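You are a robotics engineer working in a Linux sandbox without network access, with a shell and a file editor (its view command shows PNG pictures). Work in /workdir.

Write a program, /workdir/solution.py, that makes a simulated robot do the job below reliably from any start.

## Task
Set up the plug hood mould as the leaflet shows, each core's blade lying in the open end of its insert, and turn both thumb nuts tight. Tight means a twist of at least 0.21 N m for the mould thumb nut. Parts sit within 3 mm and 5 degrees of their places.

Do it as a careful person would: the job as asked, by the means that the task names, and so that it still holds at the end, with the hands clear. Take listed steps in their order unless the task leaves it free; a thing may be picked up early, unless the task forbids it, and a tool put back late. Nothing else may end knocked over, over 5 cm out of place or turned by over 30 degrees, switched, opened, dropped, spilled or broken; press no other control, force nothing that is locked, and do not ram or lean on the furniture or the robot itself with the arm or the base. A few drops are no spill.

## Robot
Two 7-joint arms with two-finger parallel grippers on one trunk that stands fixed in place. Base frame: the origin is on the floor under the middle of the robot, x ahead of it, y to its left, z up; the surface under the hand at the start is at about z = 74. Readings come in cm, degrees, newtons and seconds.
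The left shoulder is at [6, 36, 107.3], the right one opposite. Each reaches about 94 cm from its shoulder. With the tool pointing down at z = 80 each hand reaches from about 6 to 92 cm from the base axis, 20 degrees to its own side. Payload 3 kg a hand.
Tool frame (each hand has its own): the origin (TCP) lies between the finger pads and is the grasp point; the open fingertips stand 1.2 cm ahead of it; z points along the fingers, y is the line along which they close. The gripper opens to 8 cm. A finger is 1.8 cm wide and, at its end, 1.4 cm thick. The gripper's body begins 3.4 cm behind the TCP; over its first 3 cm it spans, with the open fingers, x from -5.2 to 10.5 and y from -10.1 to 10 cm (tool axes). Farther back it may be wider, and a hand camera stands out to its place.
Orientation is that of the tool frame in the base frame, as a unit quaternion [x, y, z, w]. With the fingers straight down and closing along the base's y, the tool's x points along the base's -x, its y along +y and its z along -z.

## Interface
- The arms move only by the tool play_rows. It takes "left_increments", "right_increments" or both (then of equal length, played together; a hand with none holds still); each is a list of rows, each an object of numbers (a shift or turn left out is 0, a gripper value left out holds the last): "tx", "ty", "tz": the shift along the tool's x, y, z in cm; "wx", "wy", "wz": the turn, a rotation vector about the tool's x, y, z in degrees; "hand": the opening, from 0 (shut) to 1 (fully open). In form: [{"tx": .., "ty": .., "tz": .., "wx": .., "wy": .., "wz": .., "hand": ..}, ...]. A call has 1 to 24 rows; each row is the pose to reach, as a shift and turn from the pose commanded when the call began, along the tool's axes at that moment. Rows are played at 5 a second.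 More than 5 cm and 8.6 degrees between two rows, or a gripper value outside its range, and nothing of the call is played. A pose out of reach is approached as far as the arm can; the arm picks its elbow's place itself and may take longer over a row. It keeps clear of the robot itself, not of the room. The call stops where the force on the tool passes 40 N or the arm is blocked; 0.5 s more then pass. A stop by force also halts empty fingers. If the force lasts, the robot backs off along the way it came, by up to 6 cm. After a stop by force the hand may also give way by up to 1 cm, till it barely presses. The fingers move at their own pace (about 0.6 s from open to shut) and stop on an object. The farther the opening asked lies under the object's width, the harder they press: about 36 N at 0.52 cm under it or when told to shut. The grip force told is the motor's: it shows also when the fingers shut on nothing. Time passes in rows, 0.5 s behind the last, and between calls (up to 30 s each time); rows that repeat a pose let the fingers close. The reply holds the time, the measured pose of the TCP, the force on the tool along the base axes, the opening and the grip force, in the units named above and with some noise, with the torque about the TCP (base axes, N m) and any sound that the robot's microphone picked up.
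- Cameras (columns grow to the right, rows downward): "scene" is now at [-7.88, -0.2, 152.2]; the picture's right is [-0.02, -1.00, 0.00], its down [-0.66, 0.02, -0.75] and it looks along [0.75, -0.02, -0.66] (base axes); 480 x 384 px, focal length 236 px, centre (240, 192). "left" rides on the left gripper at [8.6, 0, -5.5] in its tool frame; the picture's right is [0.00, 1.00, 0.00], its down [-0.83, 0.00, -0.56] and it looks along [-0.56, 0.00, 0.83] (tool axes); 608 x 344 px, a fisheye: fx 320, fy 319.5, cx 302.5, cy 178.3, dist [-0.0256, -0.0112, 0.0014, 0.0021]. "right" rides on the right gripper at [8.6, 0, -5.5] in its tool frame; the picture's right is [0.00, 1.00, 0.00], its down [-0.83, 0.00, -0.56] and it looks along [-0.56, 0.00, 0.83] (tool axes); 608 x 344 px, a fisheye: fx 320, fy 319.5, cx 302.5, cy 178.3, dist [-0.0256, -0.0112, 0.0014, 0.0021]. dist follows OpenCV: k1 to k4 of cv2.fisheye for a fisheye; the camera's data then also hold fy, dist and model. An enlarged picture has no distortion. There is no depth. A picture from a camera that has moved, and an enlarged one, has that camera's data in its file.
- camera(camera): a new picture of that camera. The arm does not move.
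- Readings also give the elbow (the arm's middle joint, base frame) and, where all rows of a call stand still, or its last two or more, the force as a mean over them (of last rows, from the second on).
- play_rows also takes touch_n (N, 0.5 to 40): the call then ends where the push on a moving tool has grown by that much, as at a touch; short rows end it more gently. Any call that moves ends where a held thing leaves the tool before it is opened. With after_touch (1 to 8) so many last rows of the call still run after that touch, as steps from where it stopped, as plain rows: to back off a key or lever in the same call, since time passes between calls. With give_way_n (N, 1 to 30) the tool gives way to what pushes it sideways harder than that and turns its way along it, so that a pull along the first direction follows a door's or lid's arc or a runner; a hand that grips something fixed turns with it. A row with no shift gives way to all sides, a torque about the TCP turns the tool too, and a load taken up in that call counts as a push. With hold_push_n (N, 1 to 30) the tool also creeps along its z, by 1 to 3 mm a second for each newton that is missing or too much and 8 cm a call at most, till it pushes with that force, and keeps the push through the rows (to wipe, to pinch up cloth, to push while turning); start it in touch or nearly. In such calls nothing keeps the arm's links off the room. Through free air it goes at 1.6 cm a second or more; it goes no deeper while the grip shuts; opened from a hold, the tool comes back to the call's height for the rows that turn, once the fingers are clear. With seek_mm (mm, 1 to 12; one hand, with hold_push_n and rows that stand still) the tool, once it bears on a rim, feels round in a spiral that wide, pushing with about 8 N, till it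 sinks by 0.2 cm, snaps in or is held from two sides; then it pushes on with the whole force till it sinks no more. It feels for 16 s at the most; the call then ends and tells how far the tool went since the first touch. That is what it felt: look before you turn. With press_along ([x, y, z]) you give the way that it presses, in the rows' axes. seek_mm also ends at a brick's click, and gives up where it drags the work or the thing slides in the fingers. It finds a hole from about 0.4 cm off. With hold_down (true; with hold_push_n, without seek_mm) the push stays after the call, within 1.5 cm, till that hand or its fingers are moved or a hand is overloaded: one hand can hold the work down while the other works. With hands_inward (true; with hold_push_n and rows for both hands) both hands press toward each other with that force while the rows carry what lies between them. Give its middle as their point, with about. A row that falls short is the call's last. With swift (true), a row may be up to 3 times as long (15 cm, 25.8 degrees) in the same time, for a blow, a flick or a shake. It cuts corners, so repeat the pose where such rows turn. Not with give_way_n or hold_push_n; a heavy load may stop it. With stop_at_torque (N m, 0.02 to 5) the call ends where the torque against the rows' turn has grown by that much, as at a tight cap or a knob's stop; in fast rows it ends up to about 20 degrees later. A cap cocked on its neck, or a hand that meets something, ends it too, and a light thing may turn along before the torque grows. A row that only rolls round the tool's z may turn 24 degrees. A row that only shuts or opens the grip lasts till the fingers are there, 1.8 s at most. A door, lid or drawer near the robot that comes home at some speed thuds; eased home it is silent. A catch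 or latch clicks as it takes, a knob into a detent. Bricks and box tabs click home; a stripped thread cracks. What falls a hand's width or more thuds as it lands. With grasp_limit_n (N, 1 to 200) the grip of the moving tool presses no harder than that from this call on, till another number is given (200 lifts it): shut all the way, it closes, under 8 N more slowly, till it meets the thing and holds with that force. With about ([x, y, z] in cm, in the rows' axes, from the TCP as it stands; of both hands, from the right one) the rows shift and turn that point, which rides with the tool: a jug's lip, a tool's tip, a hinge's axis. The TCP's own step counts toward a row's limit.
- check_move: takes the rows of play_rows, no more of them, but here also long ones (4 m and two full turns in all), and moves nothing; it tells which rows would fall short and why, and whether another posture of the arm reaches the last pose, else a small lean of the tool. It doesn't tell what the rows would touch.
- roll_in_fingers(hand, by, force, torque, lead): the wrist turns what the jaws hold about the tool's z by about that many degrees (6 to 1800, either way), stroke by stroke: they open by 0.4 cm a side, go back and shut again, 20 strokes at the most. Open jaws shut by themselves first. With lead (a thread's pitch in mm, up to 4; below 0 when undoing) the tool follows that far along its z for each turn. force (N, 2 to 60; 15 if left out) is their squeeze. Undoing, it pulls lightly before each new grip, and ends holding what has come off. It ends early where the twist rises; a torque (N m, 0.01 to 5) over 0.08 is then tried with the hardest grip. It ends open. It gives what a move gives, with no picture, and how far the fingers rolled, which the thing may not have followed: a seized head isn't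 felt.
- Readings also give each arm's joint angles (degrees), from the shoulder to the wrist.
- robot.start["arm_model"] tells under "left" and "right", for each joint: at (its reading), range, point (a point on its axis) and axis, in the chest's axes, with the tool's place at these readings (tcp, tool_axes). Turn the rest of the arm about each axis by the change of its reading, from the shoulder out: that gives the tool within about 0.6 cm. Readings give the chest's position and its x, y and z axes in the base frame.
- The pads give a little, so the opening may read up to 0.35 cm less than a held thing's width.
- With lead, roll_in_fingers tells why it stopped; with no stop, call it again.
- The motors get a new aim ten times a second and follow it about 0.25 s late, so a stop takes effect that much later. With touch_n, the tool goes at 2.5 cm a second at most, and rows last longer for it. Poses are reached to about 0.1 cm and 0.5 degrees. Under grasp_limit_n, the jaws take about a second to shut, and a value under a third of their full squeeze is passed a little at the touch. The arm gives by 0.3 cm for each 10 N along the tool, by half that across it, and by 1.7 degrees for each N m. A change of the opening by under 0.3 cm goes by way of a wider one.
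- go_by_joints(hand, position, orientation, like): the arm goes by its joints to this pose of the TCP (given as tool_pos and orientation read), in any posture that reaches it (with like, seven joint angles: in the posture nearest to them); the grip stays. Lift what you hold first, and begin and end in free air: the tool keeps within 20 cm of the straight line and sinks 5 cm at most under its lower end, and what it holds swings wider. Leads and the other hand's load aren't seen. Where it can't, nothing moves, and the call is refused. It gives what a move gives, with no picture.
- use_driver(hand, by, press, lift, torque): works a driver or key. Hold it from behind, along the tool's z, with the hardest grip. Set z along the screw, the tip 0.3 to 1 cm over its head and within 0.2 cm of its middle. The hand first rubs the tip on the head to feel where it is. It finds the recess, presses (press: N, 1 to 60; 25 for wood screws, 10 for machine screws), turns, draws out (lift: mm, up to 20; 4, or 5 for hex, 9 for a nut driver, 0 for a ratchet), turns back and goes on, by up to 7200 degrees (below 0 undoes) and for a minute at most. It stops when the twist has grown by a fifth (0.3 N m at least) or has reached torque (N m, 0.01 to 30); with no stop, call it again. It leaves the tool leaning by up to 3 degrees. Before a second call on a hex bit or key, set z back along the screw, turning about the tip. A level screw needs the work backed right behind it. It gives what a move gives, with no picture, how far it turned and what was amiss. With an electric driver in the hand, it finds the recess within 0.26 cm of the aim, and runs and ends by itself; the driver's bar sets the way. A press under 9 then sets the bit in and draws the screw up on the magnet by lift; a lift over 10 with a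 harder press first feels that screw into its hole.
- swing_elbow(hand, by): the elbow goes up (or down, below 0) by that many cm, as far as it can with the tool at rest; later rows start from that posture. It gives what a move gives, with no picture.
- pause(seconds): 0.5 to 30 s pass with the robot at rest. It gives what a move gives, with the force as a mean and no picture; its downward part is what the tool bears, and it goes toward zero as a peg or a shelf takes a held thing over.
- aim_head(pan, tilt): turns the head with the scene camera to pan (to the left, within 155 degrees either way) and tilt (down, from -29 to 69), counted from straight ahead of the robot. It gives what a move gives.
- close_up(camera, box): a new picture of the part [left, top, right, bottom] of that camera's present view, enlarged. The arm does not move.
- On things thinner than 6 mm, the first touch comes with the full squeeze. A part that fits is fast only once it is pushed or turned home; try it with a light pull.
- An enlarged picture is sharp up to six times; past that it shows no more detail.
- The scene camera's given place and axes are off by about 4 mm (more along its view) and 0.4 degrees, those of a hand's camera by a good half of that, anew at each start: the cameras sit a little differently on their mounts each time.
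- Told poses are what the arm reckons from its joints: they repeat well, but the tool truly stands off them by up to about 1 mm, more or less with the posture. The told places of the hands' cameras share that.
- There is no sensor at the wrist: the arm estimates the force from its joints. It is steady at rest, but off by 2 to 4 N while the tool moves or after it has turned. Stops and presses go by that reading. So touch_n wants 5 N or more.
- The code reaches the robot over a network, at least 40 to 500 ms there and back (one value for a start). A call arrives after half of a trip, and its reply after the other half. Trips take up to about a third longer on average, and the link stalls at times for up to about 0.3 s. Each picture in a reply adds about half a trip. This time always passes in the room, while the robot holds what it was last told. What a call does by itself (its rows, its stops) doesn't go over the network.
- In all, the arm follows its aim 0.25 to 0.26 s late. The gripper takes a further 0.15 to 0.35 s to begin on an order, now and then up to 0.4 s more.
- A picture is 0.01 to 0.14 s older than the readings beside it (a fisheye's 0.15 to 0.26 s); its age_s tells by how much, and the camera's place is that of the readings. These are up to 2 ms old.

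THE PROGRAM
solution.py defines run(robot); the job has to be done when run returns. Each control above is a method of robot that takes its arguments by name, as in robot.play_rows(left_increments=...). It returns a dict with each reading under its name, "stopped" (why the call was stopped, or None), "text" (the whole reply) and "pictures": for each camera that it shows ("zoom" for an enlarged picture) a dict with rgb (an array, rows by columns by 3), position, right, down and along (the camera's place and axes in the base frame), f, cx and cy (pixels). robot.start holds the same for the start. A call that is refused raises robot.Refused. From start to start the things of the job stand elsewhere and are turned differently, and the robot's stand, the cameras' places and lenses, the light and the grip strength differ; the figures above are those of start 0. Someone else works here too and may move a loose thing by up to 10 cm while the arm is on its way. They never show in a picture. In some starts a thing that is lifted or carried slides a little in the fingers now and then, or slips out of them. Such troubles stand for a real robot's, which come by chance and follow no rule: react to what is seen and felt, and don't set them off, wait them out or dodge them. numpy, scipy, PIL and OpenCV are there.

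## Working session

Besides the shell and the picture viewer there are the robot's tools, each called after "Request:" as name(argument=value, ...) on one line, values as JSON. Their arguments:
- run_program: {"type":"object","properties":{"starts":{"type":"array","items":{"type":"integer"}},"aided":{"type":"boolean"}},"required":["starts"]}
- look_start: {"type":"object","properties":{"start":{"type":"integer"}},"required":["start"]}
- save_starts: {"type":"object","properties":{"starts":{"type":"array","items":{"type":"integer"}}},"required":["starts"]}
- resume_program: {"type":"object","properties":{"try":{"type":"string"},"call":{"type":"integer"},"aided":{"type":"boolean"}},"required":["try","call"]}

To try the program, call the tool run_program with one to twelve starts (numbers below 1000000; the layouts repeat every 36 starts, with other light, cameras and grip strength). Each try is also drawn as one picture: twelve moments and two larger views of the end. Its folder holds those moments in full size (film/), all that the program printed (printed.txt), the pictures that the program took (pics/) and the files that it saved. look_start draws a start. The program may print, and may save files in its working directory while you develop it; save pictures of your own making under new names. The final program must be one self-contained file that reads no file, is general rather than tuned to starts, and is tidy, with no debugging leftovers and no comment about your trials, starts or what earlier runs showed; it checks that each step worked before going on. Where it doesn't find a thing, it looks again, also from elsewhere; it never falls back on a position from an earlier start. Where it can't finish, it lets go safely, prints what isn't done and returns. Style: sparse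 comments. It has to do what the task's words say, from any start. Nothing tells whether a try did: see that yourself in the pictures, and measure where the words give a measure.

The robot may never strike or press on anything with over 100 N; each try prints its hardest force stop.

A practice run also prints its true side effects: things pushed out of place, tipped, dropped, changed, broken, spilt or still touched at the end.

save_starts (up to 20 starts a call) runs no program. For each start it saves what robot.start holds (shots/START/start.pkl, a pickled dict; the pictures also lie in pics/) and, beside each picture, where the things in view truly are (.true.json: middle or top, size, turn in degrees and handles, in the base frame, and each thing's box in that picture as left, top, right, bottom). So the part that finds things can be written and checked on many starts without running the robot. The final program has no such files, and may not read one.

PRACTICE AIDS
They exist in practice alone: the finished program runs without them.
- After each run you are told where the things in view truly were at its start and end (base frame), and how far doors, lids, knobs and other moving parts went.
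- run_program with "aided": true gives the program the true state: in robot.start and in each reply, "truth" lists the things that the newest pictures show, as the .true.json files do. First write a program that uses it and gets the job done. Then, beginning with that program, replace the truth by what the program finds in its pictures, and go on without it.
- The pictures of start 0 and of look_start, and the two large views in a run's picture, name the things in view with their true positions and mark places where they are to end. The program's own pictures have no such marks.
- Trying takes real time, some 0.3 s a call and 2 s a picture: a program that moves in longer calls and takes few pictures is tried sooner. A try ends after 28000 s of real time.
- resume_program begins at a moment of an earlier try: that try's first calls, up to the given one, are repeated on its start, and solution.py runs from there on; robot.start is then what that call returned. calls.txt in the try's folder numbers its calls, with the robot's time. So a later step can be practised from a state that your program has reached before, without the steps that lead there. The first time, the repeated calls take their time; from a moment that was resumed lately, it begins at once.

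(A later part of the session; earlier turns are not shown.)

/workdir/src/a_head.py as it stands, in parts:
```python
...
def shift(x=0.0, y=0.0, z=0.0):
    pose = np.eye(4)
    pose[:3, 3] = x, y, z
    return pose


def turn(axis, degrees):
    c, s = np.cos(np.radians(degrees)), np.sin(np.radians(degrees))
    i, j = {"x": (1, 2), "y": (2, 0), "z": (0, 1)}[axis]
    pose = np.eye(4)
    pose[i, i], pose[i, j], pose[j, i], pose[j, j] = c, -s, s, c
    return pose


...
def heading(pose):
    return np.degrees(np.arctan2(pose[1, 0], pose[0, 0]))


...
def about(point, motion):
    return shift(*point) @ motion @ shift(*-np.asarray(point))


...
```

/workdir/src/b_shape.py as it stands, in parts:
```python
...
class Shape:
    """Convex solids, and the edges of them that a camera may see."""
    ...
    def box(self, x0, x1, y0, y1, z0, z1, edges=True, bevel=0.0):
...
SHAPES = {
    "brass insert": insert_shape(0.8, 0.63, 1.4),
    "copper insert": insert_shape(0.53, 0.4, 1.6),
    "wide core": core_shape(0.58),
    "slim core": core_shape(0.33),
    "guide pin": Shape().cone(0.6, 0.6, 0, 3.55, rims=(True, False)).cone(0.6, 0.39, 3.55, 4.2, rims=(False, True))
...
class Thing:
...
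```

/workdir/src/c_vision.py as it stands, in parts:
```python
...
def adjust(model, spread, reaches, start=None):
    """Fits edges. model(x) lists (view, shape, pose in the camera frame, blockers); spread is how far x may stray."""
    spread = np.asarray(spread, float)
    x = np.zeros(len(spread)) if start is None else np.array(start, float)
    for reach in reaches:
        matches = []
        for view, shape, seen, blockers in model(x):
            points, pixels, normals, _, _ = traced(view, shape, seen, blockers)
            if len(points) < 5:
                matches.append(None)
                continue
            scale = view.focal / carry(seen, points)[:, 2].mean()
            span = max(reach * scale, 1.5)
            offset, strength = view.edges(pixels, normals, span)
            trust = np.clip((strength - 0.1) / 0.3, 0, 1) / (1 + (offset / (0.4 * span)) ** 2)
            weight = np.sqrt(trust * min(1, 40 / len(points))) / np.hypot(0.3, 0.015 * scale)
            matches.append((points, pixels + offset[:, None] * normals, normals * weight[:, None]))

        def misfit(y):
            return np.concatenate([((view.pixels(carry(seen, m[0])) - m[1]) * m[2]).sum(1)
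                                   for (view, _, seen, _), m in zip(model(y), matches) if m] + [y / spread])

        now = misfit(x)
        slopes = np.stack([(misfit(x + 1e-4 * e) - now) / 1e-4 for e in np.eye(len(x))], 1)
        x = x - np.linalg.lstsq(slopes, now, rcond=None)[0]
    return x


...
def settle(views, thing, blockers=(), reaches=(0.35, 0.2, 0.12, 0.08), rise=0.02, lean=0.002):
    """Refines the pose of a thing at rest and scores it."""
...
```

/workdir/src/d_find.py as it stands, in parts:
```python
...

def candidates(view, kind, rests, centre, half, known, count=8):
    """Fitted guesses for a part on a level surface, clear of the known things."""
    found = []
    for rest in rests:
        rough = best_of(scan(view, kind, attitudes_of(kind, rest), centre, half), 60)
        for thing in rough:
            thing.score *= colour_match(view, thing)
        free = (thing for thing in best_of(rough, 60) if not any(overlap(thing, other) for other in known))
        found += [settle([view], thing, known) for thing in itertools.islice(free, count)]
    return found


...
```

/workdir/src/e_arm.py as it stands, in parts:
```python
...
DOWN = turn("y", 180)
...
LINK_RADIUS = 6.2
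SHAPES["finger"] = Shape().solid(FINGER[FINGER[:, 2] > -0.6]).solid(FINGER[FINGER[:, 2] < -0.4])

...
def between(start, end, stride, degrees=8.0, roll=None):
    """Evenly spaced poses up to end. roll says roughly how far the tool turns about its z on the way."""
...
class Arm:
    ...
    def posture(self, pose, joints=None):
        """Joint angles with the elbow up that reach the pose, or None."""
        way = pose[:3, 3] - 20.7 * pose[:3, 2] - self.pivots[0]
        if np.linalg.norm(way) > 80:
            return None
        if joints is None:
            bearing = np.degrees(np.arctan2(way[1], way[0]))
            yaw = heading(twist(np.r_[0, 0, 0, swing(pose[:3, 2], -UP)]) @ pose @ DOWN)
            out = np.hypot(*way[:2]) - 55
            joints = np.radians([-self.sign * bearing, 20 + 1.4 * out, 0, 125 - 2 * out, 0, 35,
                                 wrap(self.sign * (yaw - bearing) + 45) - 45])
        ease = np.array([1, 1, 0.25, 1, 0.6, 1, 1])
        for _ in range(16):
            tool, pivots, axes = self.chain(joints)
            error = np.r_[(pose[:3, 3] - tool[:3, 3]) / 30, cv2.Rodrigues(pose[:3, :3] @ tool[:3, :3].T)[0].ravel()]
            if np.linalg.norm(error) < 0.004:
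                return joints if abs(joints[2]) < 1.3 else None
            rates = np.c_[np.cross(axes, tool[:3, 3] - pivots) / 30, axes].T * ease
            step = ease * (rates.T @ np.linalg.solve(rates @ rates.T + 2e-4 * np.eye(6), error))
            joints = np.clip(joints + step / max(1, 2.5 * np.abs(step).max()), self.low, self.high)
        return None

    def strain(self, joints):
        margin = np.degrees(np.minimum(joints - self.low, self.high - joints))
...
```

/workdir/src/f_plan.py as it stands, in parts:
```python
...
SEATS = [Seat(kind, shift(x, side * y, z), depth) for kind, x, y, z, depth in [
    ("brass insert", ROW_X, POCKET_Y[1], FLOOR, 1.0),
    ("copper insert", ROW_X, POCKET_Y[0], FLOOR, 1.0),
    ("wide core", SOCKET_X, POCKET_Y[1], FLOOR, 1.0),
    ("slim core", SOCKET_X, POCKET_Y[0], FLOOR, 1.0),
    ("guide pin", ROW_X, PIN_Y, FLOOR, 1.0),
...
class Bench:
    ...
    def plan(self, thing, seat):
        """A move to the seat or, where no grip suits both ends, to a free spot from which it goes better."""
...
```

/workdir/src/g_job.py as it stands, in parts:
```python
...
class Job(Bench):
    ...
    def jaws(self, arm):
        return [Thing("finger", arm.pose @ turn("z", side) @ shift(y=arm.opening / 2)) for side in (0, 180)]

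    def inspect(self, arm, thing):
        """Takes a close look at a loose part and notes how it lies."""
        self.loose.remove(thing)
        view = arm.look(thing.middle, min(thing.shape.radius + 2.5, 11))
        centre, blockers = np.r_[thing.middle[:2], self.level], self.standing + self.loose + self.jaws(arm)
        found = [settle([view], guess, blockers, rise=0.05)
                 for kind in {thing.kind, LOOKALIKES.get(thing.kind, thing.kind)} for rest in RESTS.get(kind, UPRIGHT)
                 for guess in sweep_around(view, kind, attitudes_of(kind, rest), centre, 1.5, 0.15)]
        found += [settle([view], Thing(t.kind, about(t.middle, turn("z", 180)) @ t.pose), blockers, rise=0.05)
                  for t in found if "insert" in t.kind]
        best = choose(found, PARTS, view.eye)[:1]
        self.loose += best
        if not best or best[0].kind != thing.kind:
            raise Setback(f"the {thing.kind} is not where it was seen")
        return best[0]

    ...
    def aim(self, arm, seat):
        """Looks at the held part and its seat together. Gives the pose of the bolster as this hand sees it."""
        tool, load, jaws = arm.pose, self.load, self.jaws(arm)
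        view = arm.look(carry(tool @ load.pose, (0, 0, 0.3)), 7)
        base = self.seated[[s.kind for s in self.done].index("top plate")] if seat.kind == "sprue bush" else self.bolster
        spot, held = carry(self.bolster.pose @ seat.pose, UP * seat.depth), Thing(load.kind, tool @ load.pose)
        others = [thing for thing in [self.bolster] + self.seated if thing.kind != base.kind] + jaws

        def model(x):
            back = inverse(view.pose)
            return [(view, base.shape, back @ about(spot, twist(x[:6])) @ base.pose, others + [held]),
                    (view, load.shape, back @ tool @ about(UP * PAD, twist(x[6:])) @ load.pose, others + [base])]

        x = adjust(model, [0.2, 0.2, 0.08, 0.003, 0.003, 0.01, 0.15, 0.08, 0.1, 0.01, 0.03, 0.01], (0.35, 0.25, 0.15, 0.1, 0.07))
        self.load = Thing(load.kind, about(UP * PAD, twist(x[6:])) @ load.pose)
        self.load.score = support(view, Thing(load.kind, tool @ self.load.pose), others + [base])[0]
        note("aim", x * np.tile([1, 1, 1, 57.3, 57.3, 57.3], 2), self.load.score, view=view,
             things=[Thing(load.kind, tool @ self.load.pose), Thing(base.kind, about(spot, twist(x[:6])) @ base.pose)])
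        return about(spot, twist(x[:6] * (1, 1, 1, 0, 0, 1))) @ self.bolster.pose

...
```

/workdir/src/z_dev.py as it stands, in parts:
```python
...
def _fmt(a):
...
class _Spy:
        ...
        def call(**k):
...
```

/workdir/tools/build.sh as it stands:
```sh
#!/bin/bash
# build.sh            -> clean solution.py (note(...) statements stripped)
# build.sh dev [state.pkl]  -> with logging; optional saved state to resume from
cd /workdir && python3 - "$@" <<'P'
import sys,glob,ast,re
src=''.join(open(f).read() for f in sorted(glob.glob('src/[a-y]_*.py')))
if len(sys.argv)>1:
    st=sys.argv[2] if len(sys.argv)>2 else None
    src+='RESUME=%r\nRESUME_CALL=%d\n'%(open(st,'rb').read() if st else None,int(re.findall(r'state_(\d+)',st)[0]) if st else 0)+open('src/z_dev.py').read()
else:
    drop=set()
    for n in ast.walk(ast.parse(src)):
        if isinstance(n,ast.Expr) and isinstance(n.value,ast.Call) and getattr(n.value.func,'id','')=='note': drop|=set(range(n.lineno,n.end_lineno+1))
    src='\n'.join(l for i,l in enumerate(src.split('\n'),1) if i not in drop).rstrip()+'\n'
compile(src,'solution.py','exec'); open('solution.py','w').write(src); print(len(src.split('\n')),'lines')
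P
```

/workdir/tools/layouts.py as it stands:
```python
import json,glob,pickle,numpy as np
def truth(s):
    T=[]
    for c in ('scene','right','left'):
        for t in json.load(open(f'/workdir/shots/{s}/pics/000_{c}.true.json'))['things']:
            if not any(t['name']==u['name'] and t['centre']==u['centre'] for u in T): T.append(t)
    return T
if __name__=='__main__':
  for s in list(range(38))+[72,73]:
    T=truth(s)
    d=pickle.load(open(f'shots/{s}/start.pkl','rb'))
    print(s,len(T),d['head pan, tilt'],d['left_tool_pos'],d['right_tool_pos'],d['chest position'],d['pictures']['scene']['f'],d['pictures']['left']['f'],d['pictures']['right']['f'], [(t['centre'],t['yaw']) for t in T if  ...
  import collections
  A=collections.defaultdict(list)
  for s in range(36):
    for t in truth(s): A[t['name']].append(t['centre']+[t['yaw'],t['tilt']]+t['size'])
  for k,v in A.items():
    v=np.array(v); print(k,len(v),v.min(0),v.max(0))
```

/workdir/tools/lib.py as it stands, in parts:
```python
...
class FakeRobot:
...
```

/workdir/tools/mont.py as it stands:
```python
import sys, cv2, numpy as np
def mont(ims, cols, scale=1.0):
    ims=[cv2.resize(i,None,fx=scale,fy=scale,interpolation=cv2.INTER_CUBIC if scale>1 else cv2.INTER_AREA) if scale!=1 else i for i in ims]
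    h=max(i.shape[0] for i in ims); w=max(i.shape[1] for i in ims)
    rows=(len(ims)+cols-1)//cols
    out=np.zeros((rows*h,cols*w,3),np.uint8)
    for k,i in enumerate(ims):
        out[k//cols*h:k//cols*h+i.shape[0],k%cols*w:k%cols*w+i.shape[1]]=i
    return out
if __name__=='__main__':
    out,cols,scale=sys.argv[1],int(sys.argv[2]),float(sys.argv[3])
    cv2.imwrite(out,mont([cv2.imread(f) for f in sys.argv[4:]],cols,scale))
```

```bash
cd /workdir && cut -c1-260 runs/009_start2/printed.txt | head -75; cat tmp/plan.txt; python3 tools/mont.py tmp/a.png 2 0.9 runs/009_start2/v*.jpg
```

```text
   .1 play l n9  t3 [36.02, 48.02, 105.98] F [-0.6, 0.0, -0.7] w 8.01 0.0 q [-2, -43, -18, 157, -14, 65, -10] 
   .2 play r n9  t6 [36.08, -48.02, 106.01] F [0.1, -0.5, 0.5] w 8.01 0.1 q [-9, -42, -12, 157, -9, 64, -14] 
   .10 play r n20  t15 [60.46, -12.55, 87.53] F [-0.1, -0.1, 0.7] w 8.01 0.0 q [11, 24, 12, 118, -8, 39, 76] 
   .11 play r n4  t17 [61.68, -10.75, 86.65] F [0.2, -0.1, 2.1] w 8.01 0.1 q [13, 27, 12, 114, -8, 40, 80] 
   .13 play r n12  t21 [61.75, -12.65, 85.76] F [0.8, -1.2, 1.3] w 8.01 0.1 q [4, 28, 19, 115, -15, 39, 33] 
   .15 play r n15  t25 [59.92, -17.97, 86.94] F [0.1, -1.3, 2.0] w 8.01 0.0 q [-26, 25, 41, 131, -15, 20, -36] 
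   .17 play r n18  t30 [61.38, -10.33, 84.67] F [-1.1, -1.8, 2.7] w 8.01 0.1 q [5, 34, 27, 111, -53, 52, -53] 
#18 calibrate_hand right -> 74.055 (0.7s) 
   .19 play r n20  t35 [38.56, -44.48, 103.9] F [1.2, -0.2, 1.1] w 8.01 0.1 q [-21, -38, 7, 159, 4, 57, -29] 
   .20 play r n5  t37 [35.97, -48.0, 106.05] F [0.8, -0.3, 1.1] w 8.01 0.0 q [-26, -41, 4, 158, 3, 64, -24] 
   .21 play l n20  t41 [53.99, 6.7, 92.2] F [-1.7, 0.2, -0.2] w 8.01 0.0 q [18, 14, 14, 124, -5, 42, 70] 
   .22 play l n11  t44 [61.54, -10.55, 86.65] F [-0.5, 1.0, 0.1] w 8.01 0.0 q [32, 45, 10, 83, -9, 53, 94] 
   .24 play l n12  t48 [61.7, -8.76, 85.95] F [-0.2, -0.3, -0.2] w 8.01 0.0 q [25, 45, 18, 85, -16, 52, 48] 
   .26 play l n15  t52 [60.1, -3.52, 87.03] F [-0.1, -0.7, -0.6] w 8.01 0.0 q [4, 37, 33, 110, -25, 27, -11] 
   .28 play l n18  t56 [61.91, -11.56, 84.65] F [-1.0, -0.9, -2.1] w 8.01 0.0 q [30, 57, 24, 68, -47, 73, -54] 
#29 calibrate_hand left -> 73.896 (0.7s) 
#29 found [top plate[ 74.38 -10.58  74.78] h-10 t0 s0.83 e59.9; slim core[ 46.64 -13.53  75.57] h-36 t0 s0.72 e10.7; slim core[ 83.09 -22.75  75.57] h55 t0 s0.67 e11.1; sprue bush[ 67.81 -27.71  75.2 ] h0 t0 s0.70 e10.0; copper insert[55.55  5.2  74.98] h-178 
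#29 ===== brass insert@-5.4 
#29 plan brass insert[69.3  14.59 74.97] h16 t0 s0.56 e9.0 brass insert@-5.4 -> Move(left c1.84 w4.0 hc0.1 open6.2/5.2 pick y-74 l0 end y-90 l0) (0.5s) 
#29 plan brass insert[68.58  6.93 74.97] h18 t0 s0.56 e8.9 brass insert@-5.4 -> Move(right c1.75 w4.0 hc0.1 open4.8/5.2 pick y108 l0 end y90 l0) (0.9s) 
   .30 play l n20  t74 [44.37, 28.77, 99.26] F [-0.2, -1.3, -1.0] w 8.01 0.1 q [-1, -23, 15, 155, -3, 45, -24] 
   .31 play l n12  t77 [35.85, 47.96, 106.01] F [-0.5, -0.6, -1.1] w 8.01 0.1 q [-20, -41, -2, 158, -2, 64, -20] 
   .32 play r n20  t82 [58.15, -10.69, 90.02] F [-1.3, -0.8, 2.4] w 5.01 0.1 q [1, 21, 25, 121, -13, 41, -38] 
   .33 play r n12  t85 [68.59, 6.81, 82.29] F [-0.9, -1.4, 0.6] w 5.01 0.0 q [18, 59, 25, 68, -25, 58, -62] 
#34 look [brass insert[68.46  7.04 75.  ] h18 t0 s0.76 e14.9; brass insert[68.46  7.04 74.98] h-162 t180 s0.81 e10.3; brass insert[68.46  7.05 74.97] h18 t180 s0.81 e10.3] v034_001_look.jpg
#34 inspect right brass insert[68.58  6.93 74.97] h18 t0 s0.56 e8.9 -> brass insert[68.46  7.04 75.  ] h18 t0 s0.76 e14.9 (0.5s) 
#34 plan brass insert[68.46  7.04 75.  ] h18 t0 s0.76 e14.9 brass insert@-5.4 -> Move(right c1.17 w4.0 hc0.1 open4.8/5.2 pick y108 l0 end y90 l0) (0.6s) 
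   .35 play r n4  t88 [68.48, 7.07, 81.33] F [0.1, -2.0, 1.7] w 4.79 0.0 q [18, 60, 25, 67, -25, 58, -62] 
   .36 play r n10 {'touch_n': 9} t91 [68.5, 7.05, 76.41] F [1.2, 1.6, -0.5] w 4.79 0.1 q [20, 66, 23, 65, -26, 54, -62] 
   .37 play r n2  t92 [68.52, 7.0, 76.31] F [-1.5, 0.3, 0.2] w 4.79 0.1 q [20, 66, 23, 65, -26, 55, -62] 
   .38 play r n1  t94 [68.54, 7.01, 76.34] F [-0.8, 0.9, 0.0] w 3.98 28.2 q [20, 66, 23, 65, -26, 54, -62] 
   .39 play r n4  t95 [68.51, 6.93, 79.35] F [-0.5, 2.1, -1.7] w 3.98 28.3 q [19, 62, 24, 67, -26, 56, -62] 
#39 pick Move(right c1.17 w4.0 hc0.1 open4.8/5.2 pick y108 l0 end y90 l0) -> None (0.0s) 
   .40 play r n15  t99 [64.32, -16.4, 79.64] F [0.5, 0.9, -0.6] w 3.98 27.9 q [-4, 38, 23, 111, -24, 35, -56] 
#41 aim [-0.02  0.06  0.1  -0.09  0.04  0.23  0.01 -0.03 -0.06 -0.15 -0.5   0.3 ] 0.727 v041_002_aim.jpg
   .42 play r n3  t101 [64.32, -16.34, 79.02] F [-0.6, 0.9, -2.1] w 3.98 27.6 q [-3, 39, 22, 111, -25, 34, -55] 
   .43 play r n13 {'touch_n': 7} t104 [64.33, -16.33, 77.73] F [-1.2, 2.1, -0.1] w 3.98 27.8 q [-3, 41, 21, 110, -26, 34, -55] 
#43 short -0.024 [ 0.02  0.04 -0.02] 
#43 insert Move(right c1.17 w4.0 hc0.1 open4.8/5.2 pick y108 l0 end y90 l0) brass insert@-5.4 -> None (0.1s) 
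   .44 play r n1  t106 [64.33, -16.32, 77.74] F [0.3, 0.7, -0.4] w 5.18 0.2 q [-3, 41, 21, 110, -26, 34, -55] 
   .45 play r n9  t109 [64.29, -16.38, 83.53] F [0.1, 0.0, 0.1] w 5.18 0.0 q [-5, 34, 24, 112, -22, 39, -57] 
#45 install brass insert@-5.4 -> None (2.8s) 
#45 ===== brass insert@5.4 
#45 plan brass insert[69.3  14.59 74.97] h16 t0 s0.56 e9.0 brass insert@5.4 -> Move(left c1.41 w4.0 hc0.1 open6.2/5.2 pick y-74 l0 end y-90 l0) (0.4s) 
   .46 play r n20  t114 [37.41, -46.45, 104.97] F [1.2, 1.0, -1.5] w 5.18 0.1 q [-30, -39, 11, 158, 8, 61, -30] 
   .47 play r n4  t115 [36.05, -48.0, 105.96] F [2.6, 0.8, 0.5] w 5.18 0.0 q [-32, -41, 9, 158, 7, 64, -28] 
   .48 play l n20  t120 [64.8, 19.06, 85.76] F [0.1, -0.9, -0.5] w 6.19 0.1 q [4, 29, 12, 113, -9, 39, -42] 
   .49 play l n6  t122 [69.38, 14.69, 82.38] F [-1.5, -0.7, -1.7] w 6.19 0.1 q [7, 40, 13, 99, -13, 42, -48] 
#50 look [brass insert[69.23 14.59 74.89] h15 t0 s0.72 e14.3; brass insert[69.25 14.55 74.78] h-165 t180 s0.80 e10.1; brass insert[69.25 14.57 74.82] h16 t180 s0.78 e9.9] v050_003_look.jpg
#50 inspect left brass insert[69.3  14.59 74.97] h16 t0 s0.56 e9.0 -> brass insert[69.23 14.59 74.89] h15 t0 s0.72 e14.3 (0.4s) 
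#50 plan brass insert[69.23 14.59 74.89] h15 t0 s0.72 e14.3 brass insert@5.4 -> Move(left c0.96 w4.0 hc0.1 open6.2/5.2 pick y-75 l0 end y-90 l0) (0.2s) 
   .51 play l n5  t125 [69.28, 14.53, 81.28] F [-0.2, -1.6, -0.5] w 6.19 0.0 q [7, 42, 13, 99, -13, 41, -48] 
   .52 play l n11 {'touch_n': 9} t128 [69.23, 14.56, 76.25] F [-0.9, 1.2, -1.5] w 6.19 0.1 q [8, 47, 12, 97, -14, 37, -48] 
   .53 play l n2  t129 [69.24, 14.59, 76.23] F [-0.5, 1.3, -1.0] w 6.19 0.0 q [8, 47, 11, 97, -15, 37, -47] 
   .54 play l n1  t131 [69.24, 14.57, 76.24] F [-0.3, 1.8, -0.6] w 3.98 28.1 q [8, 47, 11, 97, -15, 37, -47] 
   .55 play l n5  t132 [69.23, 14.57, 79.26] F [-0.3, 1.0, -2.4] w 3.98 28.1 q [8, 44, 12, 98, -14, 40, -48] 
#55 pick Move(left c0.96 w4.0 hc0.1 open6.2/5.2 pick y-75 l0 end y-90 l0) -> None (0.0s) 
   .56 play l n14  t136 [64.4, -5.58, 79.65] F [-0.6, 0.6, -1.7] w 3.98 27.8 q [22, 52, 17, 83, -18, 48, -45] 
#57 aim [-0.02  0.03 -0.03  0.04 -0.08  0.04  0.17  0.03 -0.15  0.27 -6.03 -0.42] 0.630 v057_004_aim.jpg
   .58 play l n4  t138 [64.31, -5.73, 78.94] F [-0.6, 1.9, -2.9] w 3.98 28.4 q [26, 54, 14, 79, -21, 53, -42] 
   .59 play l n14 {'touch_n': 7} t141 [64.33, -5.77, 77.76] F [0.2, -1.2, 0.9] w 3.98 27.9 q [27, 55, 13, 78, -21, 52, -42] stopped in row 14 (left hand): the force on the tool changed by as much as was asked; the commanded pose now lies on the row's line, as 
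#59 short 0.226 [ 0.01 -0.01  0.23] 
#59 insert Move(left c0.96 w4.0 hc0.1 open6.2/5.2 pick y-75 l0 end y-90 l0) brass insert@5.4 -> None (0.1s) 
   .60 play l n1  t142 [64.34, -5.77, 77.76] F [0.5, -0.9, 0.9] w 5.18 0.1 q [26, 56, 14, 78, -21, 53, -43] 
   .61 play l n9  t145 [64.34, -5.78, 83.77] F [0.5, -1.9, -0.1] w 5.18 0.1 q [26, 49, 15, 80, -19, 57, -44] 
#61 install brass insert@5.4 -> None (1.2s) 
#61 ===== copper insert@-1.8 
#61 plan copper insert[55.55  5.2  74.98] h-178 t0 s0.64 e10.5 copper insert@-1.8 -> Move(right c2.68 w4.0 hc0.1 open4.8/5.2 pick y92 l0 end y-90 l0) (1.3s) 
#61 plan copper insert[62.12 16.63 74.98] h-175 t0 s0.58 e7.4 copper insert@-1.8 -> Move(left c2.08 w4.0 hc0.1 open6.2/5.2 pick y95 l0 end y-90 l0) (0.8s) 
#61 !! install copper insert@-1.8 SETBACK: there is no clear way for the arm 
Traceback (most recent call last):
  File "solution.py", line 1363, in run
    _run(_Spy(robot))
    ~~~~^^^^^^^^^^^^^
  File "solution.py", line 1230, in run
1 wide core[ 83.4 -14.   75.6] h115 t0 Move(right c3.96 w5.2 hc0.5 open7.4/6.4 pick y25 l10 end y15 l10 STAGE) [0. 0. 4.] 
1 wide core[ 83.2 -26.6  75.6] h160 t0 Move(right c8.38 w1.6 hc3.4 open3.8/2.8 pick y-20 l25 end y165 l20 STAGE) [0. 2.] 
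1 thumb nut[84.2   9.5  74.78] h-20 t0 Move(left c3.91 w3.0 hc0.0 open5.2/4.2 pick y-15 l10 end y-15 l10 STAGE) [0. 0. 3.] 
1 thumb nut[84.2  -0.2  74.78] h-75 t0 Move(left c5.38 w3.0 hc0.0 open5.2/4.2 pick y165 l30 end y-135 l30 STAGE) [0. 4.] 
1 time 22
2 thumb nut[84.   -2.1  74.78] h163 t0 Move(right c4.51 w3.0 hc0.0 open5.2/4.2 pick y15 l20 end y15 l20 STAGE) [0. 3.] 
2 time 13
3 brass insert[71.  19.1 75. ] h173 t0 Move(left c2.56 w4.0 hc1.0 open6.2/5.2 pick y83 l10 end y-90 l10) [1. 5.] 
3 NO PLAN top plate[81.1  0.3 74.8] h-4 t0 s0.00 e0.0
3 thumb nut[88.9  11.1  74.78] h-16 t0 Move(left c5.84 w3.0 hc0.0 open5.2/4.2 pick y165 l30 end y-135 l30 STAGE) [0. 0. 3.] 
3 time 14
4 thumb nut[81.5   2.2  74.78] h-159 t0 Move(left c3.81 w3.0 hc0.0 open5.2/4.2 pick y-30 l20 end y-30 l20 STAGE) [0. 3.] 
4 time 14
5 brass insert[60.8  7.  75. ] h5 t0 Move(right c3.45 w2.4 hc0.0 open4.6/3.6 pick y5 l10 end y15 l10 STAGE) [0. 1.] 
5 thumb nut[84.3  -3.5  74.78] h89 t0 Move(right c4.32 w3.0 hc0.0 open5.2/4.2 pick y15 l20 end y15 l20 STAGE) [0. 2.] 
5 time 16
6 brass insert[66.6 10.8 75. ] h-94 t0 Move(left c2.54 w4.0 hc0.1 open5.4/5.2 pick y176 l0 end y-90 l0) [0. 0. 4.] 
6 NO PLAN sprue bush[ 74.1  -37.9   75.39] h-91 t90 s0.00 e0.0
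6 thumb nut[ 82.1  -11.4   74.78] h-96 t0 Move(right c3.17 w3.0 hc0.0 open5.2/4.2 pick y30 l10 end y30 l10 STAGE) [0. 3.] 
6 thumb nut[81.4  -0.5  74.78] h-143 t0 Move(right c3.97 w3.0 hc0.0 open5.2/4.2 pick y30 l20 end y30 l20 STAGE) [0. 2.] 
6 time 14
7 slim core[ 67.9 -32.   75.6] h130 t0 Move(right c5.99 w5.2 hc1.1 open6.6/6.4 pick y40 l30 end y15 l30 STAGE) [0. 7.] 
7 NO PLAN slim core[ 86.6 -31.2  75.6] h155 t0 s0.00 e0.0
7 thumb nut[80.8  -3.5  74.78] h-94 t0 Move(right c3.36 w3.0 hc0.0 open5.2/4.2 pick y30 l10 end y30 l10 STAGE) [0. 4.] 
7 time 19
8 guide pin[86.1  6.3 76.1] h106 t0 Move(left c2.51 w1.2 hc0.0 open3.4/2.4 pick y165 l20 end y-90 l20) [0. 0. 3.] 
8 NO PLAN top plate[80.  -6.  74.8] h0 t0 s0.00 e0.0
8 thumb nut[85.4  22.1  74.78] h-179 t0 Move(left c3.41 w3.0 hc0.0 open5.2/4.2 pick y0 l10 end y0 l10 STAGE) [0. 0. 4.] 
8 thumb nut[87.8  -8.4  74.78] h-71 t0 Move(right c5.30 w3.0 hc0.0 open5.2/4.2 pick y-165 l30 end y135 l30 STAGE) [0. 3.] 
8 time 15
9 copper insert[52.4  9.8 75. ] h-177 t0 Move(left c2.65 w4.0 hc1.0 open6.2/5.2 pick y-87 l10 end y90 l10) [0. 2.] 
9 wide core[ 59.  -26.1  75.6] h59 t0 Move(right c0.61 w1.6 hc0.0 open3.8/2.8 pick y59 l0 end y0 l0) [3.]  TO PICK: there is no clear way for the arm
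9 slim core[82.3  5.2 75.6] h-27 t0 Move(left c1.86 w1.6 hc0.0 open3.8/2.0 pick y153 l10 end y180 l10) [0. 2.]  TO PICK: there is no clear way for the arm
9 time 14
10 time 14
11 thumb nut[83.4  -9.1  74.78] h147 t0 Move(right c3.37 w3.0 hc0.0 open5.2/4.2 pick y15 l10 end y15 l10 STAGE) [0. 3.] 
11 thumb nut[83.2   5.3  74.78] h136 t0 Move(left c4.09 w3.0 hc0.0 open5.2/4.2 pick y-15 l20 end y-15 l20 STAGE) [0. 0. 2.] 
11 time 14
12 thumb nut[80.9  -5.1  74.78] h-90 t0 Move(right c3.30 w3.0 hc0.0 open5.2/4.2 pick y30 l10 end y30 l10 STAGE) [0. 3.] 
12 time 14
13 NO PLAN wide core[ 88.3 -37.   75.6] h149 t0 s0.00 e0.0
13 thumb nut[83.6  21.5  74.78] h141 t0 Move(left c3.25 w3.0 hc0.0 open5.2/4.2 pick y-0 l10 end y0 l10 STAGE) [0. 0. 3.] 
13 thumb nut[80.9   0.4  74.78] h-58 t0 Move(right c3.96 w3.0 hc0.0 open5.2/4.2 pick y30 l20 end y30 l20 STAGE) [0. 2.] 
13 time 19
14 slim core[ 84.6 -12.6  75.6] h94 t0 Move(right c4.34 w1.6 hc0.8 open3.8/2.8 pick y4 l10 end y-0 l10 STAGE) [0. 0. 3.] 
14 thumb nut[83.9   1.7  74.78] h19 t0 Move(left c4.98 w3.0 hc0.0 open5.2/4.2 pick y-15 l20 end y-15 l20 STAGE) [0. 0. 2.] 
14 time 16
15 brass insert[69.  18.1 75. ] h-8 t0 Move(left c2.87 w4.0 hc0.1 open4.8/5.2 pick y-98 l0 end y-90 l0) [0. 0. 4.] 
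15 thumb nut[81.9  -1.   74.78] h41 t0 Move(right c3.93 w3.0 hc0.0 open5.2/4.2 pick y30 l20 end y15 l20 STAGE) [0. 3.] 
15 time 15
16 slim core[ 88.5 -32.2  75.6] h-81 t0 Move(right c7.07 w1.6 hc3.0 open3.8/2.8 pick y-81 l18 end y-30 l10 STAGE) [1. 4.] 
16 NO PLAN top plate[79.8 -6.2 74.8] h-3 t0 s0.00 e0.0
16 sprue bush[86.7   6.4  75.22] h89 t0 Move(left c4.10 w2.8 hc0.6 open4.2/4.0 pick y165 l30 end y150 l30) [0. 0. 1.] 
16 NO PLAN thumb nut[87.1  -1.8  74.78] h-22 t0 s0.00 e0.0
16 time 16
17 wide core[ 81.8 -13.1  75.6] h-93 t0 Move(right c3.51 w5.2 hc0.5 open7.4/6.4 pick y-3 l10 end y0 l10 STAGE) [0. 3.] 
17 thumb nut[82.4   7.9  74.78] h14 t0 Move(left c3.60 w3.0 hc0.0 open5.2/4.2 pick y-15 l10 end y-15 l10 STAGE) [0. 0. 3.] 
17 time 15
```

View /workdir/tmp/a.png

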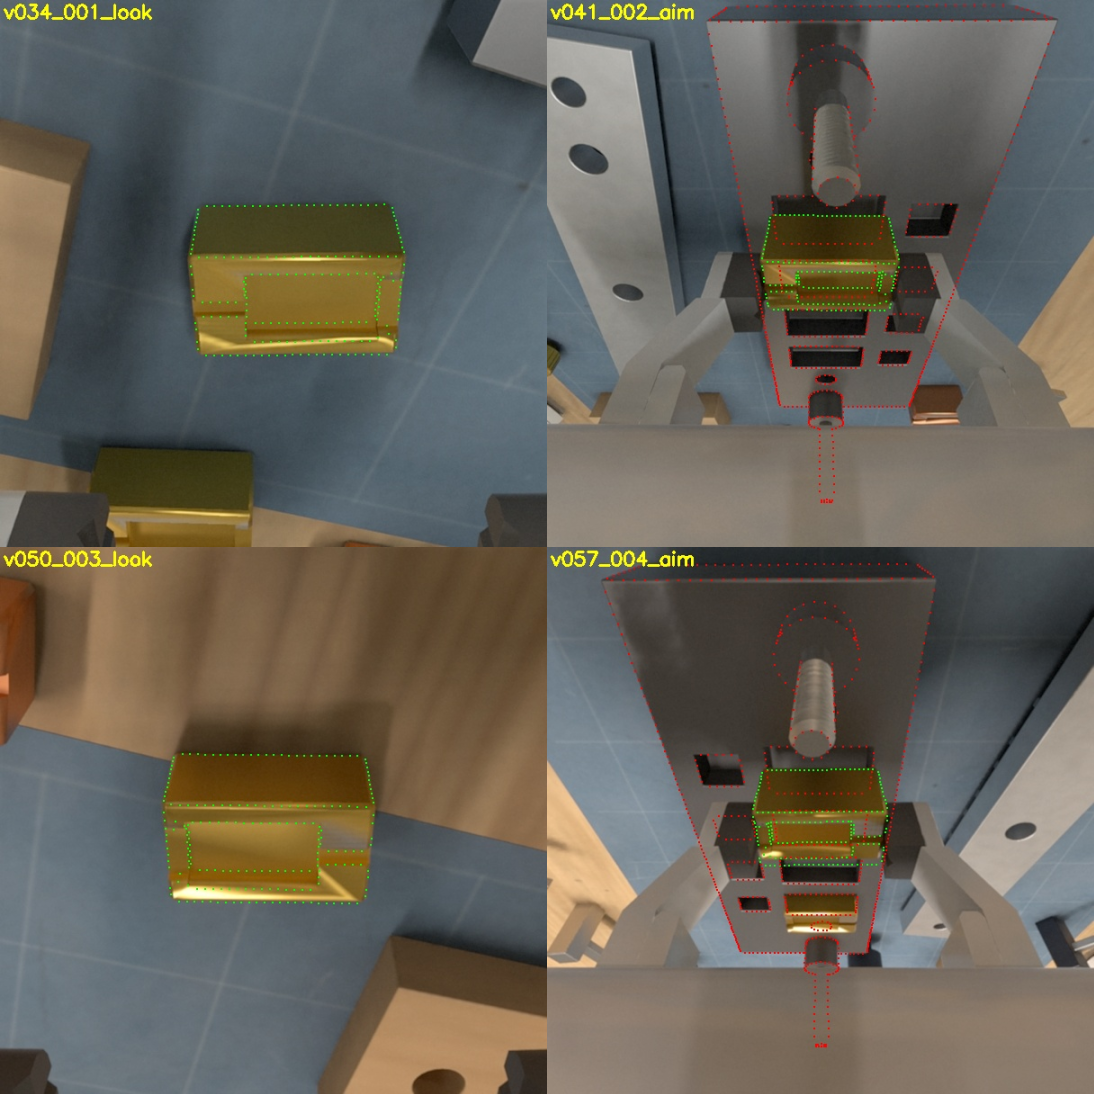

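```bash
cd /workdir && export OMP_NUM_THREADS=1; grep -E "NO PLAN|TO " tmp/plan.txt | cut -c1-200 | tail -n +9; cat >> tools/lib.py <<'E'
def restore(run,call):
    """Job as it was at the last saved state before call, with the readings of that call."""
    start,log=pickle.load(open(f'/workdir/runs/{run}/log.pkl','rb'))
    r=FakeRobot(0); r.start=start; j=Job(r)
    f=[f for f in sorted(glob.glob(f'/workdir/runs/{run}/state_*.pkl')) if int(f[-7:-4])<=call][-1]; st=pickle.load(open(f,'rb'))
    for a,m in zip(j.arms,st['mend']):
        a.mend=m; a.reading=[l[2] for l in log[:call] if 'left_tool_pos' in l[2]][-1]
    j.head_mend,j.level,j.bolster=st['head'],st['level'],Thing('bolster',st['bolster'])
    j.fixtures,j.loose=[Thing(*t) for t in st['fixtures']],[Thing(*t) for t in st['loose']]
    j.done,j.active=SEATS[:st['done']],next((a for a in j.arms if a.side==st['active']),None); j.log=log
    return j
def picture(run,call):
    d=json.load(open(f'/workdir/runs/{run}/pics/{call:03d}_zoom.json')); log=pickle.load(open(f'/workdir/runs/{run}/log.pkl','rb'))[1]
    return dict(log[call-1][3]['zoom'],rgb=cv2.imread(f'/workdir/runs/{run}/pics/{call:03d}_zoom.png')[:,:,::-1])
E
cat > tmp/t4.py <<'E'
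exec(open('/workdir/tools/lib.py').read())
j=restore('009_start2',61); a=j.arms[0]; print([_fmt(x.mend) for x in j.arms],_fmt(j.head_mend))
t=[t for t in j.loose if t.kind=='copper insert'][1]; m=j.plan(t,SEATS[2]); g=shift(z=6)@m.pick
print(np.degrees(a.joints),np.degrees(a.posture(g)))
q=a.joints
for p in between(a.pose,g,2.5,7,-170):
    q=a.posture(p,q); print(heading(p@DOWN),None if q is None else np.degrees(q).round())
    if q is None: break
E
python3 tmp/t4.py | sed -n '1,3p;22,40p'
```

```text
16 NO PLAN thumb nut[87.1  -1.8  74.78] h-22 t0 s0.00 e0.0
['[ 0.09 -0.11 -0.26  0.05 -0.29  0.18]', '[-0.31  0.02 -0.11 -0.01 -0.17 -0.16]'] [ 0.1  -0.43 -0.1  -0.18  0.31 -0.2 ]
[ 25.6  49.3  14.8  79.7 -19.4  57.2 -43.5] [ 19.04  29.45  -0.01 117.47  -0.06  33.07 113.86]
-83.83542874736771 [ 25.  48.  15.  82. -19.  56. -37.]
41.84656064852903 [ 13.  34.  12. 110. -13.  39.  75.]
48.46711326849552 [ 13.  33.  12. 111. -13.  38.  81.]
55.08763139712153 [ 12.  33.  11. 112. -12.  37.  87.]
61.70773401393856 [ 12.  32.  11. 113. -12.  36.  92.]
68.32718731796702 [ 11.  32.  11. 114. -11.  36.  98.]
74.94591246477101 [ 10.  31.  11. 115. -11.  35. 104.]
81.56397473170026 [ 10.  31.  11. 116. -10.  35. 109.]
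88.18155622966309 None
```

```bash
cd /workdir && export OMP_NUM_THREADS=1; cat > tools/rep.py <<'E'
def rep(f,*pairs):
    p='/workdir/src/'+f; s=open(p).read()
    for a,b in zip(pairs[::2],pairs[1::2]):
        assert s.count(a)==1,(f,s.count(a),a)
        s=s.replace(a,b)
    open(p,'w').write(s)
def span(f,a,b,new):
    p='/workdir/src/'+f; s=open(p).read(); i=s.index(a); j=s.index(b,i+1) if b else len(s)
    open(p,'w').write(s[:i]+new+s[j:])
E
python3 - <<'E'
exec(open('/workdir/tools/rep.py').read())
rep('e_arm.py','''            joints = np.clip(joints + step / max(1, 2.5 * np.abs(step).max()), self.low, self.high)
''','''            joints = np.clip(joints + step / max(1, 2.5 * np.abs(step).max()), self.low, self.high)
            if following:
                ease[(joints == self.low) | (joints == self.high)] = 0.03
''','''        if joints is None:
            bearing''','''        following = joints is not None
        if not following:
            bearing''',
'''SHAPES["finger"] =''','''SHAPES["palm"] = Shape().box(-2.1, 2.1, -10.1, 10.1, -10, -3.3, edges=False)
SHAPES["finger"] =''')
rep('c_vision.py','min(1, 40 / len(points))','min(1, 3 * shape.radius / len(points))')
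rep('g_job.py','''        return [Thing("finger", arm.pose @ turn("z", side) @ shift(y=arm.opening / 2)) for side in (0, 180)]''',
'''        return [Thing("palm", arm.pose)] + [Thing("finger", arm.pose @ turn("z", a) @ shift(y=arm.opening / 2)) for a in (0, 180)]''',
'0.15, 0.08, 0.1, 0.01, 0.03, 0.01]','0.08, 0.08, 0.06, 0.008, 0.01, 0.008]',
'''        found += [settle([view], Thing(t.kind, about(t.middle, turn("z", 180)) @ t.pose), blockers, rise=0.05)
                  for t in found if "insert" in t.kind]
''','''        found += [settle([view], guess, blockers, rise=0.05) for guess in reversals(found)]
''')
rep('d_find.py','''for thing in itertools.islice(free, count)]
    return found
''','''for thing in itertools.islice(free, count)]
    return found + [settle([view], thing, known) for thing in reversals(found)]
''','''def candidates(''','''def reversals(things):
    """An insert's outline is the same both ways round."""
    return [Thing(t.kind, about(t.middle, turn("z", 180)) @ t.pose) for t in things if "insert" in t.kind and t.score > 0.25]


def candidates(''')
E
tools/build.sh dev; tail -n +62 tmp/plan.txt | grep -v -E "time|thumb nut.*Move" | cut -c1-200
```

```text
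1376 lines
20 brass insert[67.5 13.2 75. ] h161 t0 Move(left c2.60 w4.0 hc1.0 open6.2/5.2 pick y71 l10 end y-90 l10) [0. 0. 5.] 
22 slim core[ 83.7 -36.2  75.6] h53 t0 Move(right c3.00 w1.6 hc0.0 open3.8/2.0 pick y53 l0 end y0 l0) [0. 0. 3.] 
```

Request:
run_program(starts=[10], aided=true)

```text
start 10: the program ran to its end; ended at 968 s after 232 calls; force stops 0; side effects: none; picture: runs/010_start10/film.png
truly, at the start (base frame, cm): brass cavity insert middle [53.1, 7.1, 75.0], turned -59.0 degrees; wide core pin middle [55.1, -31.1, 75.6], turned 133.0 degrees; copper cavity insert middle [64.3, 18.9, 75.0], turned -103.0 degrees; slim core pin middle [62.5, -29.9, 75.6], turned 79.0 degrees; copper cavity insert middle [59.1, 10.6, 75.0], turned -103.0 degrees; slim core pin middle [48.8, -13.6, 75.6], turned -168.0 degrees; brass cavity insert middle [66.4, 12.3, 75.0], turned -105.0 degrees; wide core pin middle [71.3, -27.8, 75.6], turned 165.0 degrees; guide pin middle [53.5, -7.0, 76.1], turned 120.0 degrees; guide pin middle [52.9, 2.4, 76.1], turned 59.0 degrees; mould top plate middle [72.7, -6.9, 74.8], turned -89.0 degrees; sprue bush middle [79.7, -31.6, 75.2], turned 32.0 degrees; mould thumb nut middle [72.2, 25.1, 74.8], turned 42.0 degrees; mould thumb nut middle [80.0, -19.0, 74.8], turned -163.0 degrees; nylon spacer middle [60.0, -38.9, 78.3], turned -90.0 degrees; mould bolster middle [63.0, -6.0, 77.6], turned -90.0 degrees
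truly, at the end (base frame, cm): brass cavity insert middle [64.3, -0.6, 76.4], turned -91.0 degrees; wide core pin middle [62.2, -0.6, 77.0], turned -90.0 degrees; copper cavity insert middle [64.3, -4.2, 76.4], turned -90.0 degrees; slim core pin middle [62.2, -4.2, 77.0], turned -90.0 degrees; copper cavity insert middle [64.3, -7.8, 76.4], turned -90.0 degrees; slim core pin middle [62.1, -7.7, 77.0], turned -90.0 degrees; brass cavity insert middle [64.2, -11.4, 76.4], turned -90.0 degrees; wide core pin middle [62.1, -11.4, 77.0], turned -90.0 degrees; guide pin middle [64.2, -14.2, 77.5], turned 120.0 degrees; guide pin middle [64.3, 2.2, 77.5], turned 74.0 degrees; mould top plate middle [64.2, -6.0, 78.2], turned -90.0 degrees; sprue bush middle [64.2, -6.0, 79.2], turned 61.0 degrees; mould thumb nut middle [72.3, 25.1, 74.8], turned 45.0 degrees; mould thumb nut middle [64.2, -16.8, 79.8], turned 174.0 degrees; guide pin block middle [78.0, 13.7, 74.9], turned -90.0 degrees; mould bolster middle [63.0, -6.0, 77.6], turned -90.0 degrees
90 s0.37 e2.5] v226_028_look.jpg
#226 inspect left thumb nut[72.35 25.02 74.78] h-0 t0 s0.69 e7.8 -> thumb nut[72.26 25.1  74.77] h0 t0 s0.60 e6.4 (0.1s) 
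#226 plan thumb nut[72.26 25.1  74.77] h0 t0 s0.60 e6.4 thumb nut@10.8 -> Move(left c0.08 w3.0 hc0.0 open5.2/4.2 pick y0 l0 end y-45 l0) (0.2s) 
   .227 play l n5  t960 [72.3, 25.04, 81.02] F [0.5, 0.5, 0.6] w 5.19 0.0 q [-13, 45, 25, 97, -26, 44, 25] 
   .228 play l n11 {'touch_n': 9} t963 [72.25, 25.07, 76.01] F [-0.5, -1.0, -1.3] w 5.19 0.1 q [-11, 51, 22, 95, -28, 40, 25] 
   .229 play l n2  t964 [72.25, 25.14, 75.99] F [-0.1, 0.1, -1.0] w 5.19 0.1 q [-12, 51, 24, 95, -28, 40, 26] 
   .230 play l n1  t966 [72.25, 25.14, 75.98] F [0.2, -0.3, -1.0] w 2.86 35.0 q [-12, 51, 24, 95, -28, 40, 26] 
   .231 play l n4  t967 [72.23, 25.17, 78.96] F [0.9, 0.1, -2.3] w 0.0 27.4 q [-13, 48, 25, 96, -27, 42, 25] 
#231 pick Move(left c0.08 w3.0 hc0.0 open5.2/4.2 pick y0 l0 end y-45 l0) -> None (0.0s) 
   .232 play l n13  t968 [72.24, 25.17, 78.96] F [0.5, 0.3, -1.7] w 0.0 26.9 q [-13, 48, 25, 96, -27, 42, 25] stopped in row 1 (left hand): the held thing left the tool; the commanded pose is now the measured one
#232 !! insert Move(left c0.08 w3.0 hc0.0 open5.2/4.2 pick y0 l0 end y-45 l0) thumb nut@10.8 SETBACK: stopped in row 1 (left hand): the held thing left the tool; the commanded pose is now the measured one 
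#232 !! install thumb nut@10.8 SETBACK: stopped in row 1 (left hand): the held thing left the tool; the commanded pose is now the measured one 
Traceback (most recent call last):
  File "solution.py", line 1371, in run
    _run(_Spy(robot))
    ~~~~^^^^^^^^^^^^^
  File "solution.py", line 1238, in run
    job.install(seat)
    ~~~~~~~~~~~^^^^^^
  File "solution.py", line 1310, in _install_saved
    return _install(self, seat)
  File "solution.py", line 1290, in g
    r = f(self, *a, **k)
  File "solution.py", line 1226, in install
    self.insert(move, seat)
    ~~~~~~~~~~~^^^^^^^^^^^^
  File "solution.py", line 1290, in g
    r = f(self, *a, **k)
  File "solution.py", line 1199, in insert
    self.travel(arm, shift(z=seat.depth + 0.9) @ move.target @ inverse(self.load.pose))
    ~~~~~~~~~~~^^^^^^^^^^^^^^^^^^^^^^^^^^^^^^^^^^^^^^^^^^^^^^^^^^^^^^^^^^^^^^^^^^^^^^^^
  File "solution.py", line 1046, in travel
    raise Setback(stopped or "the arm fell short")
<run_path>.Setback: stopped in row 1 (left hand): the held thing left the tool; the commanded pose is now the measured one

END calls 232 cpu 42 real 1208
```

```bash
cd /workdir; grep -E "^#[0-9]+ (aim|short|=====|calib|inspect)" runs/010_start10/printed.txt | cut -c1-200; grep -n "===== thumb nut@-" runs/010_start10/printed.txt
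```

```text
#18 calibrate_hand right -> 74.021 (0.6s) 
#29 calibrate_hand left -> 73.967 (0.7s) 
#29 ===== brass insert@-5.4 
#31 inspect left brass insert[66.53 12.17 74.99] h-16 t0 s0.68 e12.4 -> brass insert[66.47 12.23 74.94] h-16 t0 s0.70 e14.8 (0.5s) 
#38 aim [ 0.04  0.03  0.02 -0.02  0.02 -0.01 -0.06  0.03 -0.02 -0.06 -0.53 -0.01] 0.579 v038_002_aim.jpg
#40 short -0.069 [-0.07 -0.04 -0.07] 
#42 ===== brass insert@5.4 
#44 inspect left brass insert[53.19  7.08 74.99] h30 t0 s0.70 e12.7 -> brass insert[53.14  7.03 74.97] h31 t0 s0.67 e14.3 (0.3s) 
#51 aim [-0.01  0.02  0.01  0.01 -0.05  0.03 -0.05  0.02  0.02  0.05  0.05 -0.03] 0.570 v051_004_aim.jpg
#53 short -0.029 [-0.   -0.02 -0.03] 
#55 ===== copper insert@-1.8 
#57 inspect left copper insert[59.21 10.5  74.99] h-12 t0 s0.69 e12.4 -> copper insert[59.18 10.54 74.96] h-13 t0 s0.70 e14.0 (0.3s) 
#64 aim [ 0.02  0.04 -0.01 -0.02  0.   -0.02 -0.06  0.03  0.01  0.02 -0.34 -0.08] 0.608 v064_006_aim.jpg
#66 short -0.060 [-0.01 -0.06 -0.06] 
#68 ===== copper insert@1.8 
#70 inspect left copper insert[64.42 18.8  74.99] h-14 t0 s0.72 e13.2 -> copper insert[64.38 18.86 74.98] h-14 t0 s0.67 e13.1 (0.3s) 
#77 aim [ 0.03  0.02  0.03  0.02 -0.04 -0.02 -0.09  0.05  0.02 -0.07 -0.2  -0.02] 0.614 v077_008_aim.jpg
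#79 short -0.047 [ 0.02 -0.02 -0.05] 
#81 ===== wide core@-5.4 
#86 inspect right wide core[ 71.17 -27.89  75.59] h-106 t0 s0.61 e10.8 -> wide core[ 71.3  -27.87  75.61] h-106 t0 s0.72 e12.6 (0.3s) 
#94 aim [-0.03  0.01  0.12 -0.12  0.07  0.01 -0.01 -0.   -0.09 -0.07 -0.04 -0.03] 0.715 v094_010_aim.jpg
#96 short 0.868 [-0.02  0.02  0.87] 
#98 aim [-0.03  0.02  0.08 -0.08  0.07  0.03  0.06 -0.01  0.04  0.    0.02  0.12] 0.705 v098_011_aim.jpg
#100 short -0.010 [ 0.04 -0.02 -0.01] 
#102 ===== wide core@5.4 
#105 inspect right wide core[ 54.98 -31.04  75.59] h-136 t0 s0.65 e11.5 -> wide core[ 55.06 -31.07  75.61] h-137 t0 s0.86 e15.9 (0.3s) 
#113 aim [-0.08  0.02  0.04 -0.05 -0.09  0.05  0.05  0.01  0.    0.19  0.28  0.2 ] 0.812 v113_013_aim.jpg
#115 short -0.014 [ 0.04  0.01 -0.01] 
#117 ===== slim core@-1.8 
#119 inspect right slim core[ 48.77 -13.61  75.59] h-79 t0 s0.75 e12.7 -> slim core[ 48.72 -13.64  75.6 ] h-79 t0 s0.78 e13.4 (0.2s) 
#126 aim [-0.    0.05  0.11 -0.02 -0.54  0.05  0.11 -0.    0.07  0.05  0.09  0.15] 0.628 v126_015_aim.jpg
#128 short 0.216 [ 0.06 -0.01  0.22] 
#130 ===== slim core@1.8 
#134 inspect right slim core[ 62.35 -29.93  75.59] h169 t0 s0.75 e12.4 -> slim core[ 62.49 -30.03  75.57] h169 t0 s0.91 e15.6 (0.3s) 
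#143 aim [-0.04 -0.02  0.06 -0.1  -0.12  0.1   0.07 -0.03  0.13 -0.07  0.01  0.08] 0.799 v143_017_aim.jpg
#145 short 0.022 [ 0.04 -0.01  0.02] 
#147 ===== guide pin@-8.2 
#149 inspect right guide pin[53.53 -7.05 76.09] h0 t0 s0.73 e4.9 -> guide pin[53.45 -7.02 76.09] h-0 t0 s0.68 e4.2 (0.1s) 
#156 aim [-0.02  0.05  0.06  0.01  0.03  0.03 -0.03 -0.01 -0.03 -0.01 -0.02 -0.  ] 0.617 v156_019_aim.jpg
#158 short -0.048 [ 0.03  0.03 -0.05] 
#160 ===== guide pin@8.2 
#162 inspect right guide pin[53.03  2.41 76.09] h0 t0 s0.68 e4.3 -> guide pin[52.92  2.37 76.11] h0 t0 s0.70 e4.4 (0.0s) 
#169 aim [-0.07  0.03  0.06 -0.05  0.07  0.16 -0.09 -0.01 -0.02 -0.14 -0.3  -0.  ] 0.705 v169_021_aim.jpg
#171 short -0.028 [-0.02  0.05 -0.03] 
#173 ===== top plate@0.0 
#175 inspect right top plate[72.72 -6.98 74.79] h1 t0 s0.89 e64.3 -> top plate[72.73 -6.97 74.88] h1 t0 s0.92 e43.8 (0.1s) 
#182 aim [-0.06  0.    0.   -0.    0.01 -0.03 -0.03 -0.01  0.03  0.05 -0.02 -0.1 ] 0.879 v182_023_aim.jpg
#185 short 0.061 [-0.04 -0.01  0.06] 
#187 ===== sprue bush@0.0 
#190 inspect right sprue bush[ 79.6  -31.66  75.22] h0 t0 s0.73 e10.8 -> sprue bush[ 79.76 -31.68  75.24] h-0 t0 s0.80 e11.5 (0.1s) 
#197 aim [-0.06 -0.01  0.1   0.19 -0.1  -0.1  -0.07  0.06 -0.02 -0.02  0.24  0.  ] 0.752 v197_025_aim.jpg
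#199 short -0.046 [ 0.04  0.02 -0.05] 
#201 ===== thumb nut@-10.8 
#203 inspect right thumb nut[ 79.86 -19.1   74.78] h0 t0 s0.72 e8.2 -> thumb nut[ 80.   -19.09  74.77] h0 t0 s0.69 e7.9 (0.1s) 
#210 aim [-0.   -0.01  0.03 -0.08 -0.41  0.49 -0.06  0.   -0.   -0.05  0.23 -0.  ] 0.760 v210_027_aim.jpg
#212 short 0.764 [ 0.06 -0.03  0.76] 
#221 ===== thumb nut@10.8 
#226 inspect left thumb nut[72.35 25.02 74.78] h-0 t0 s0.69 e7.8 -> thumb nut[72.26 25.1  74.77] h0 t0 s0.60 e6.4 (0.1s) 
292:#201 ===== thumb nut@-10.8 
```

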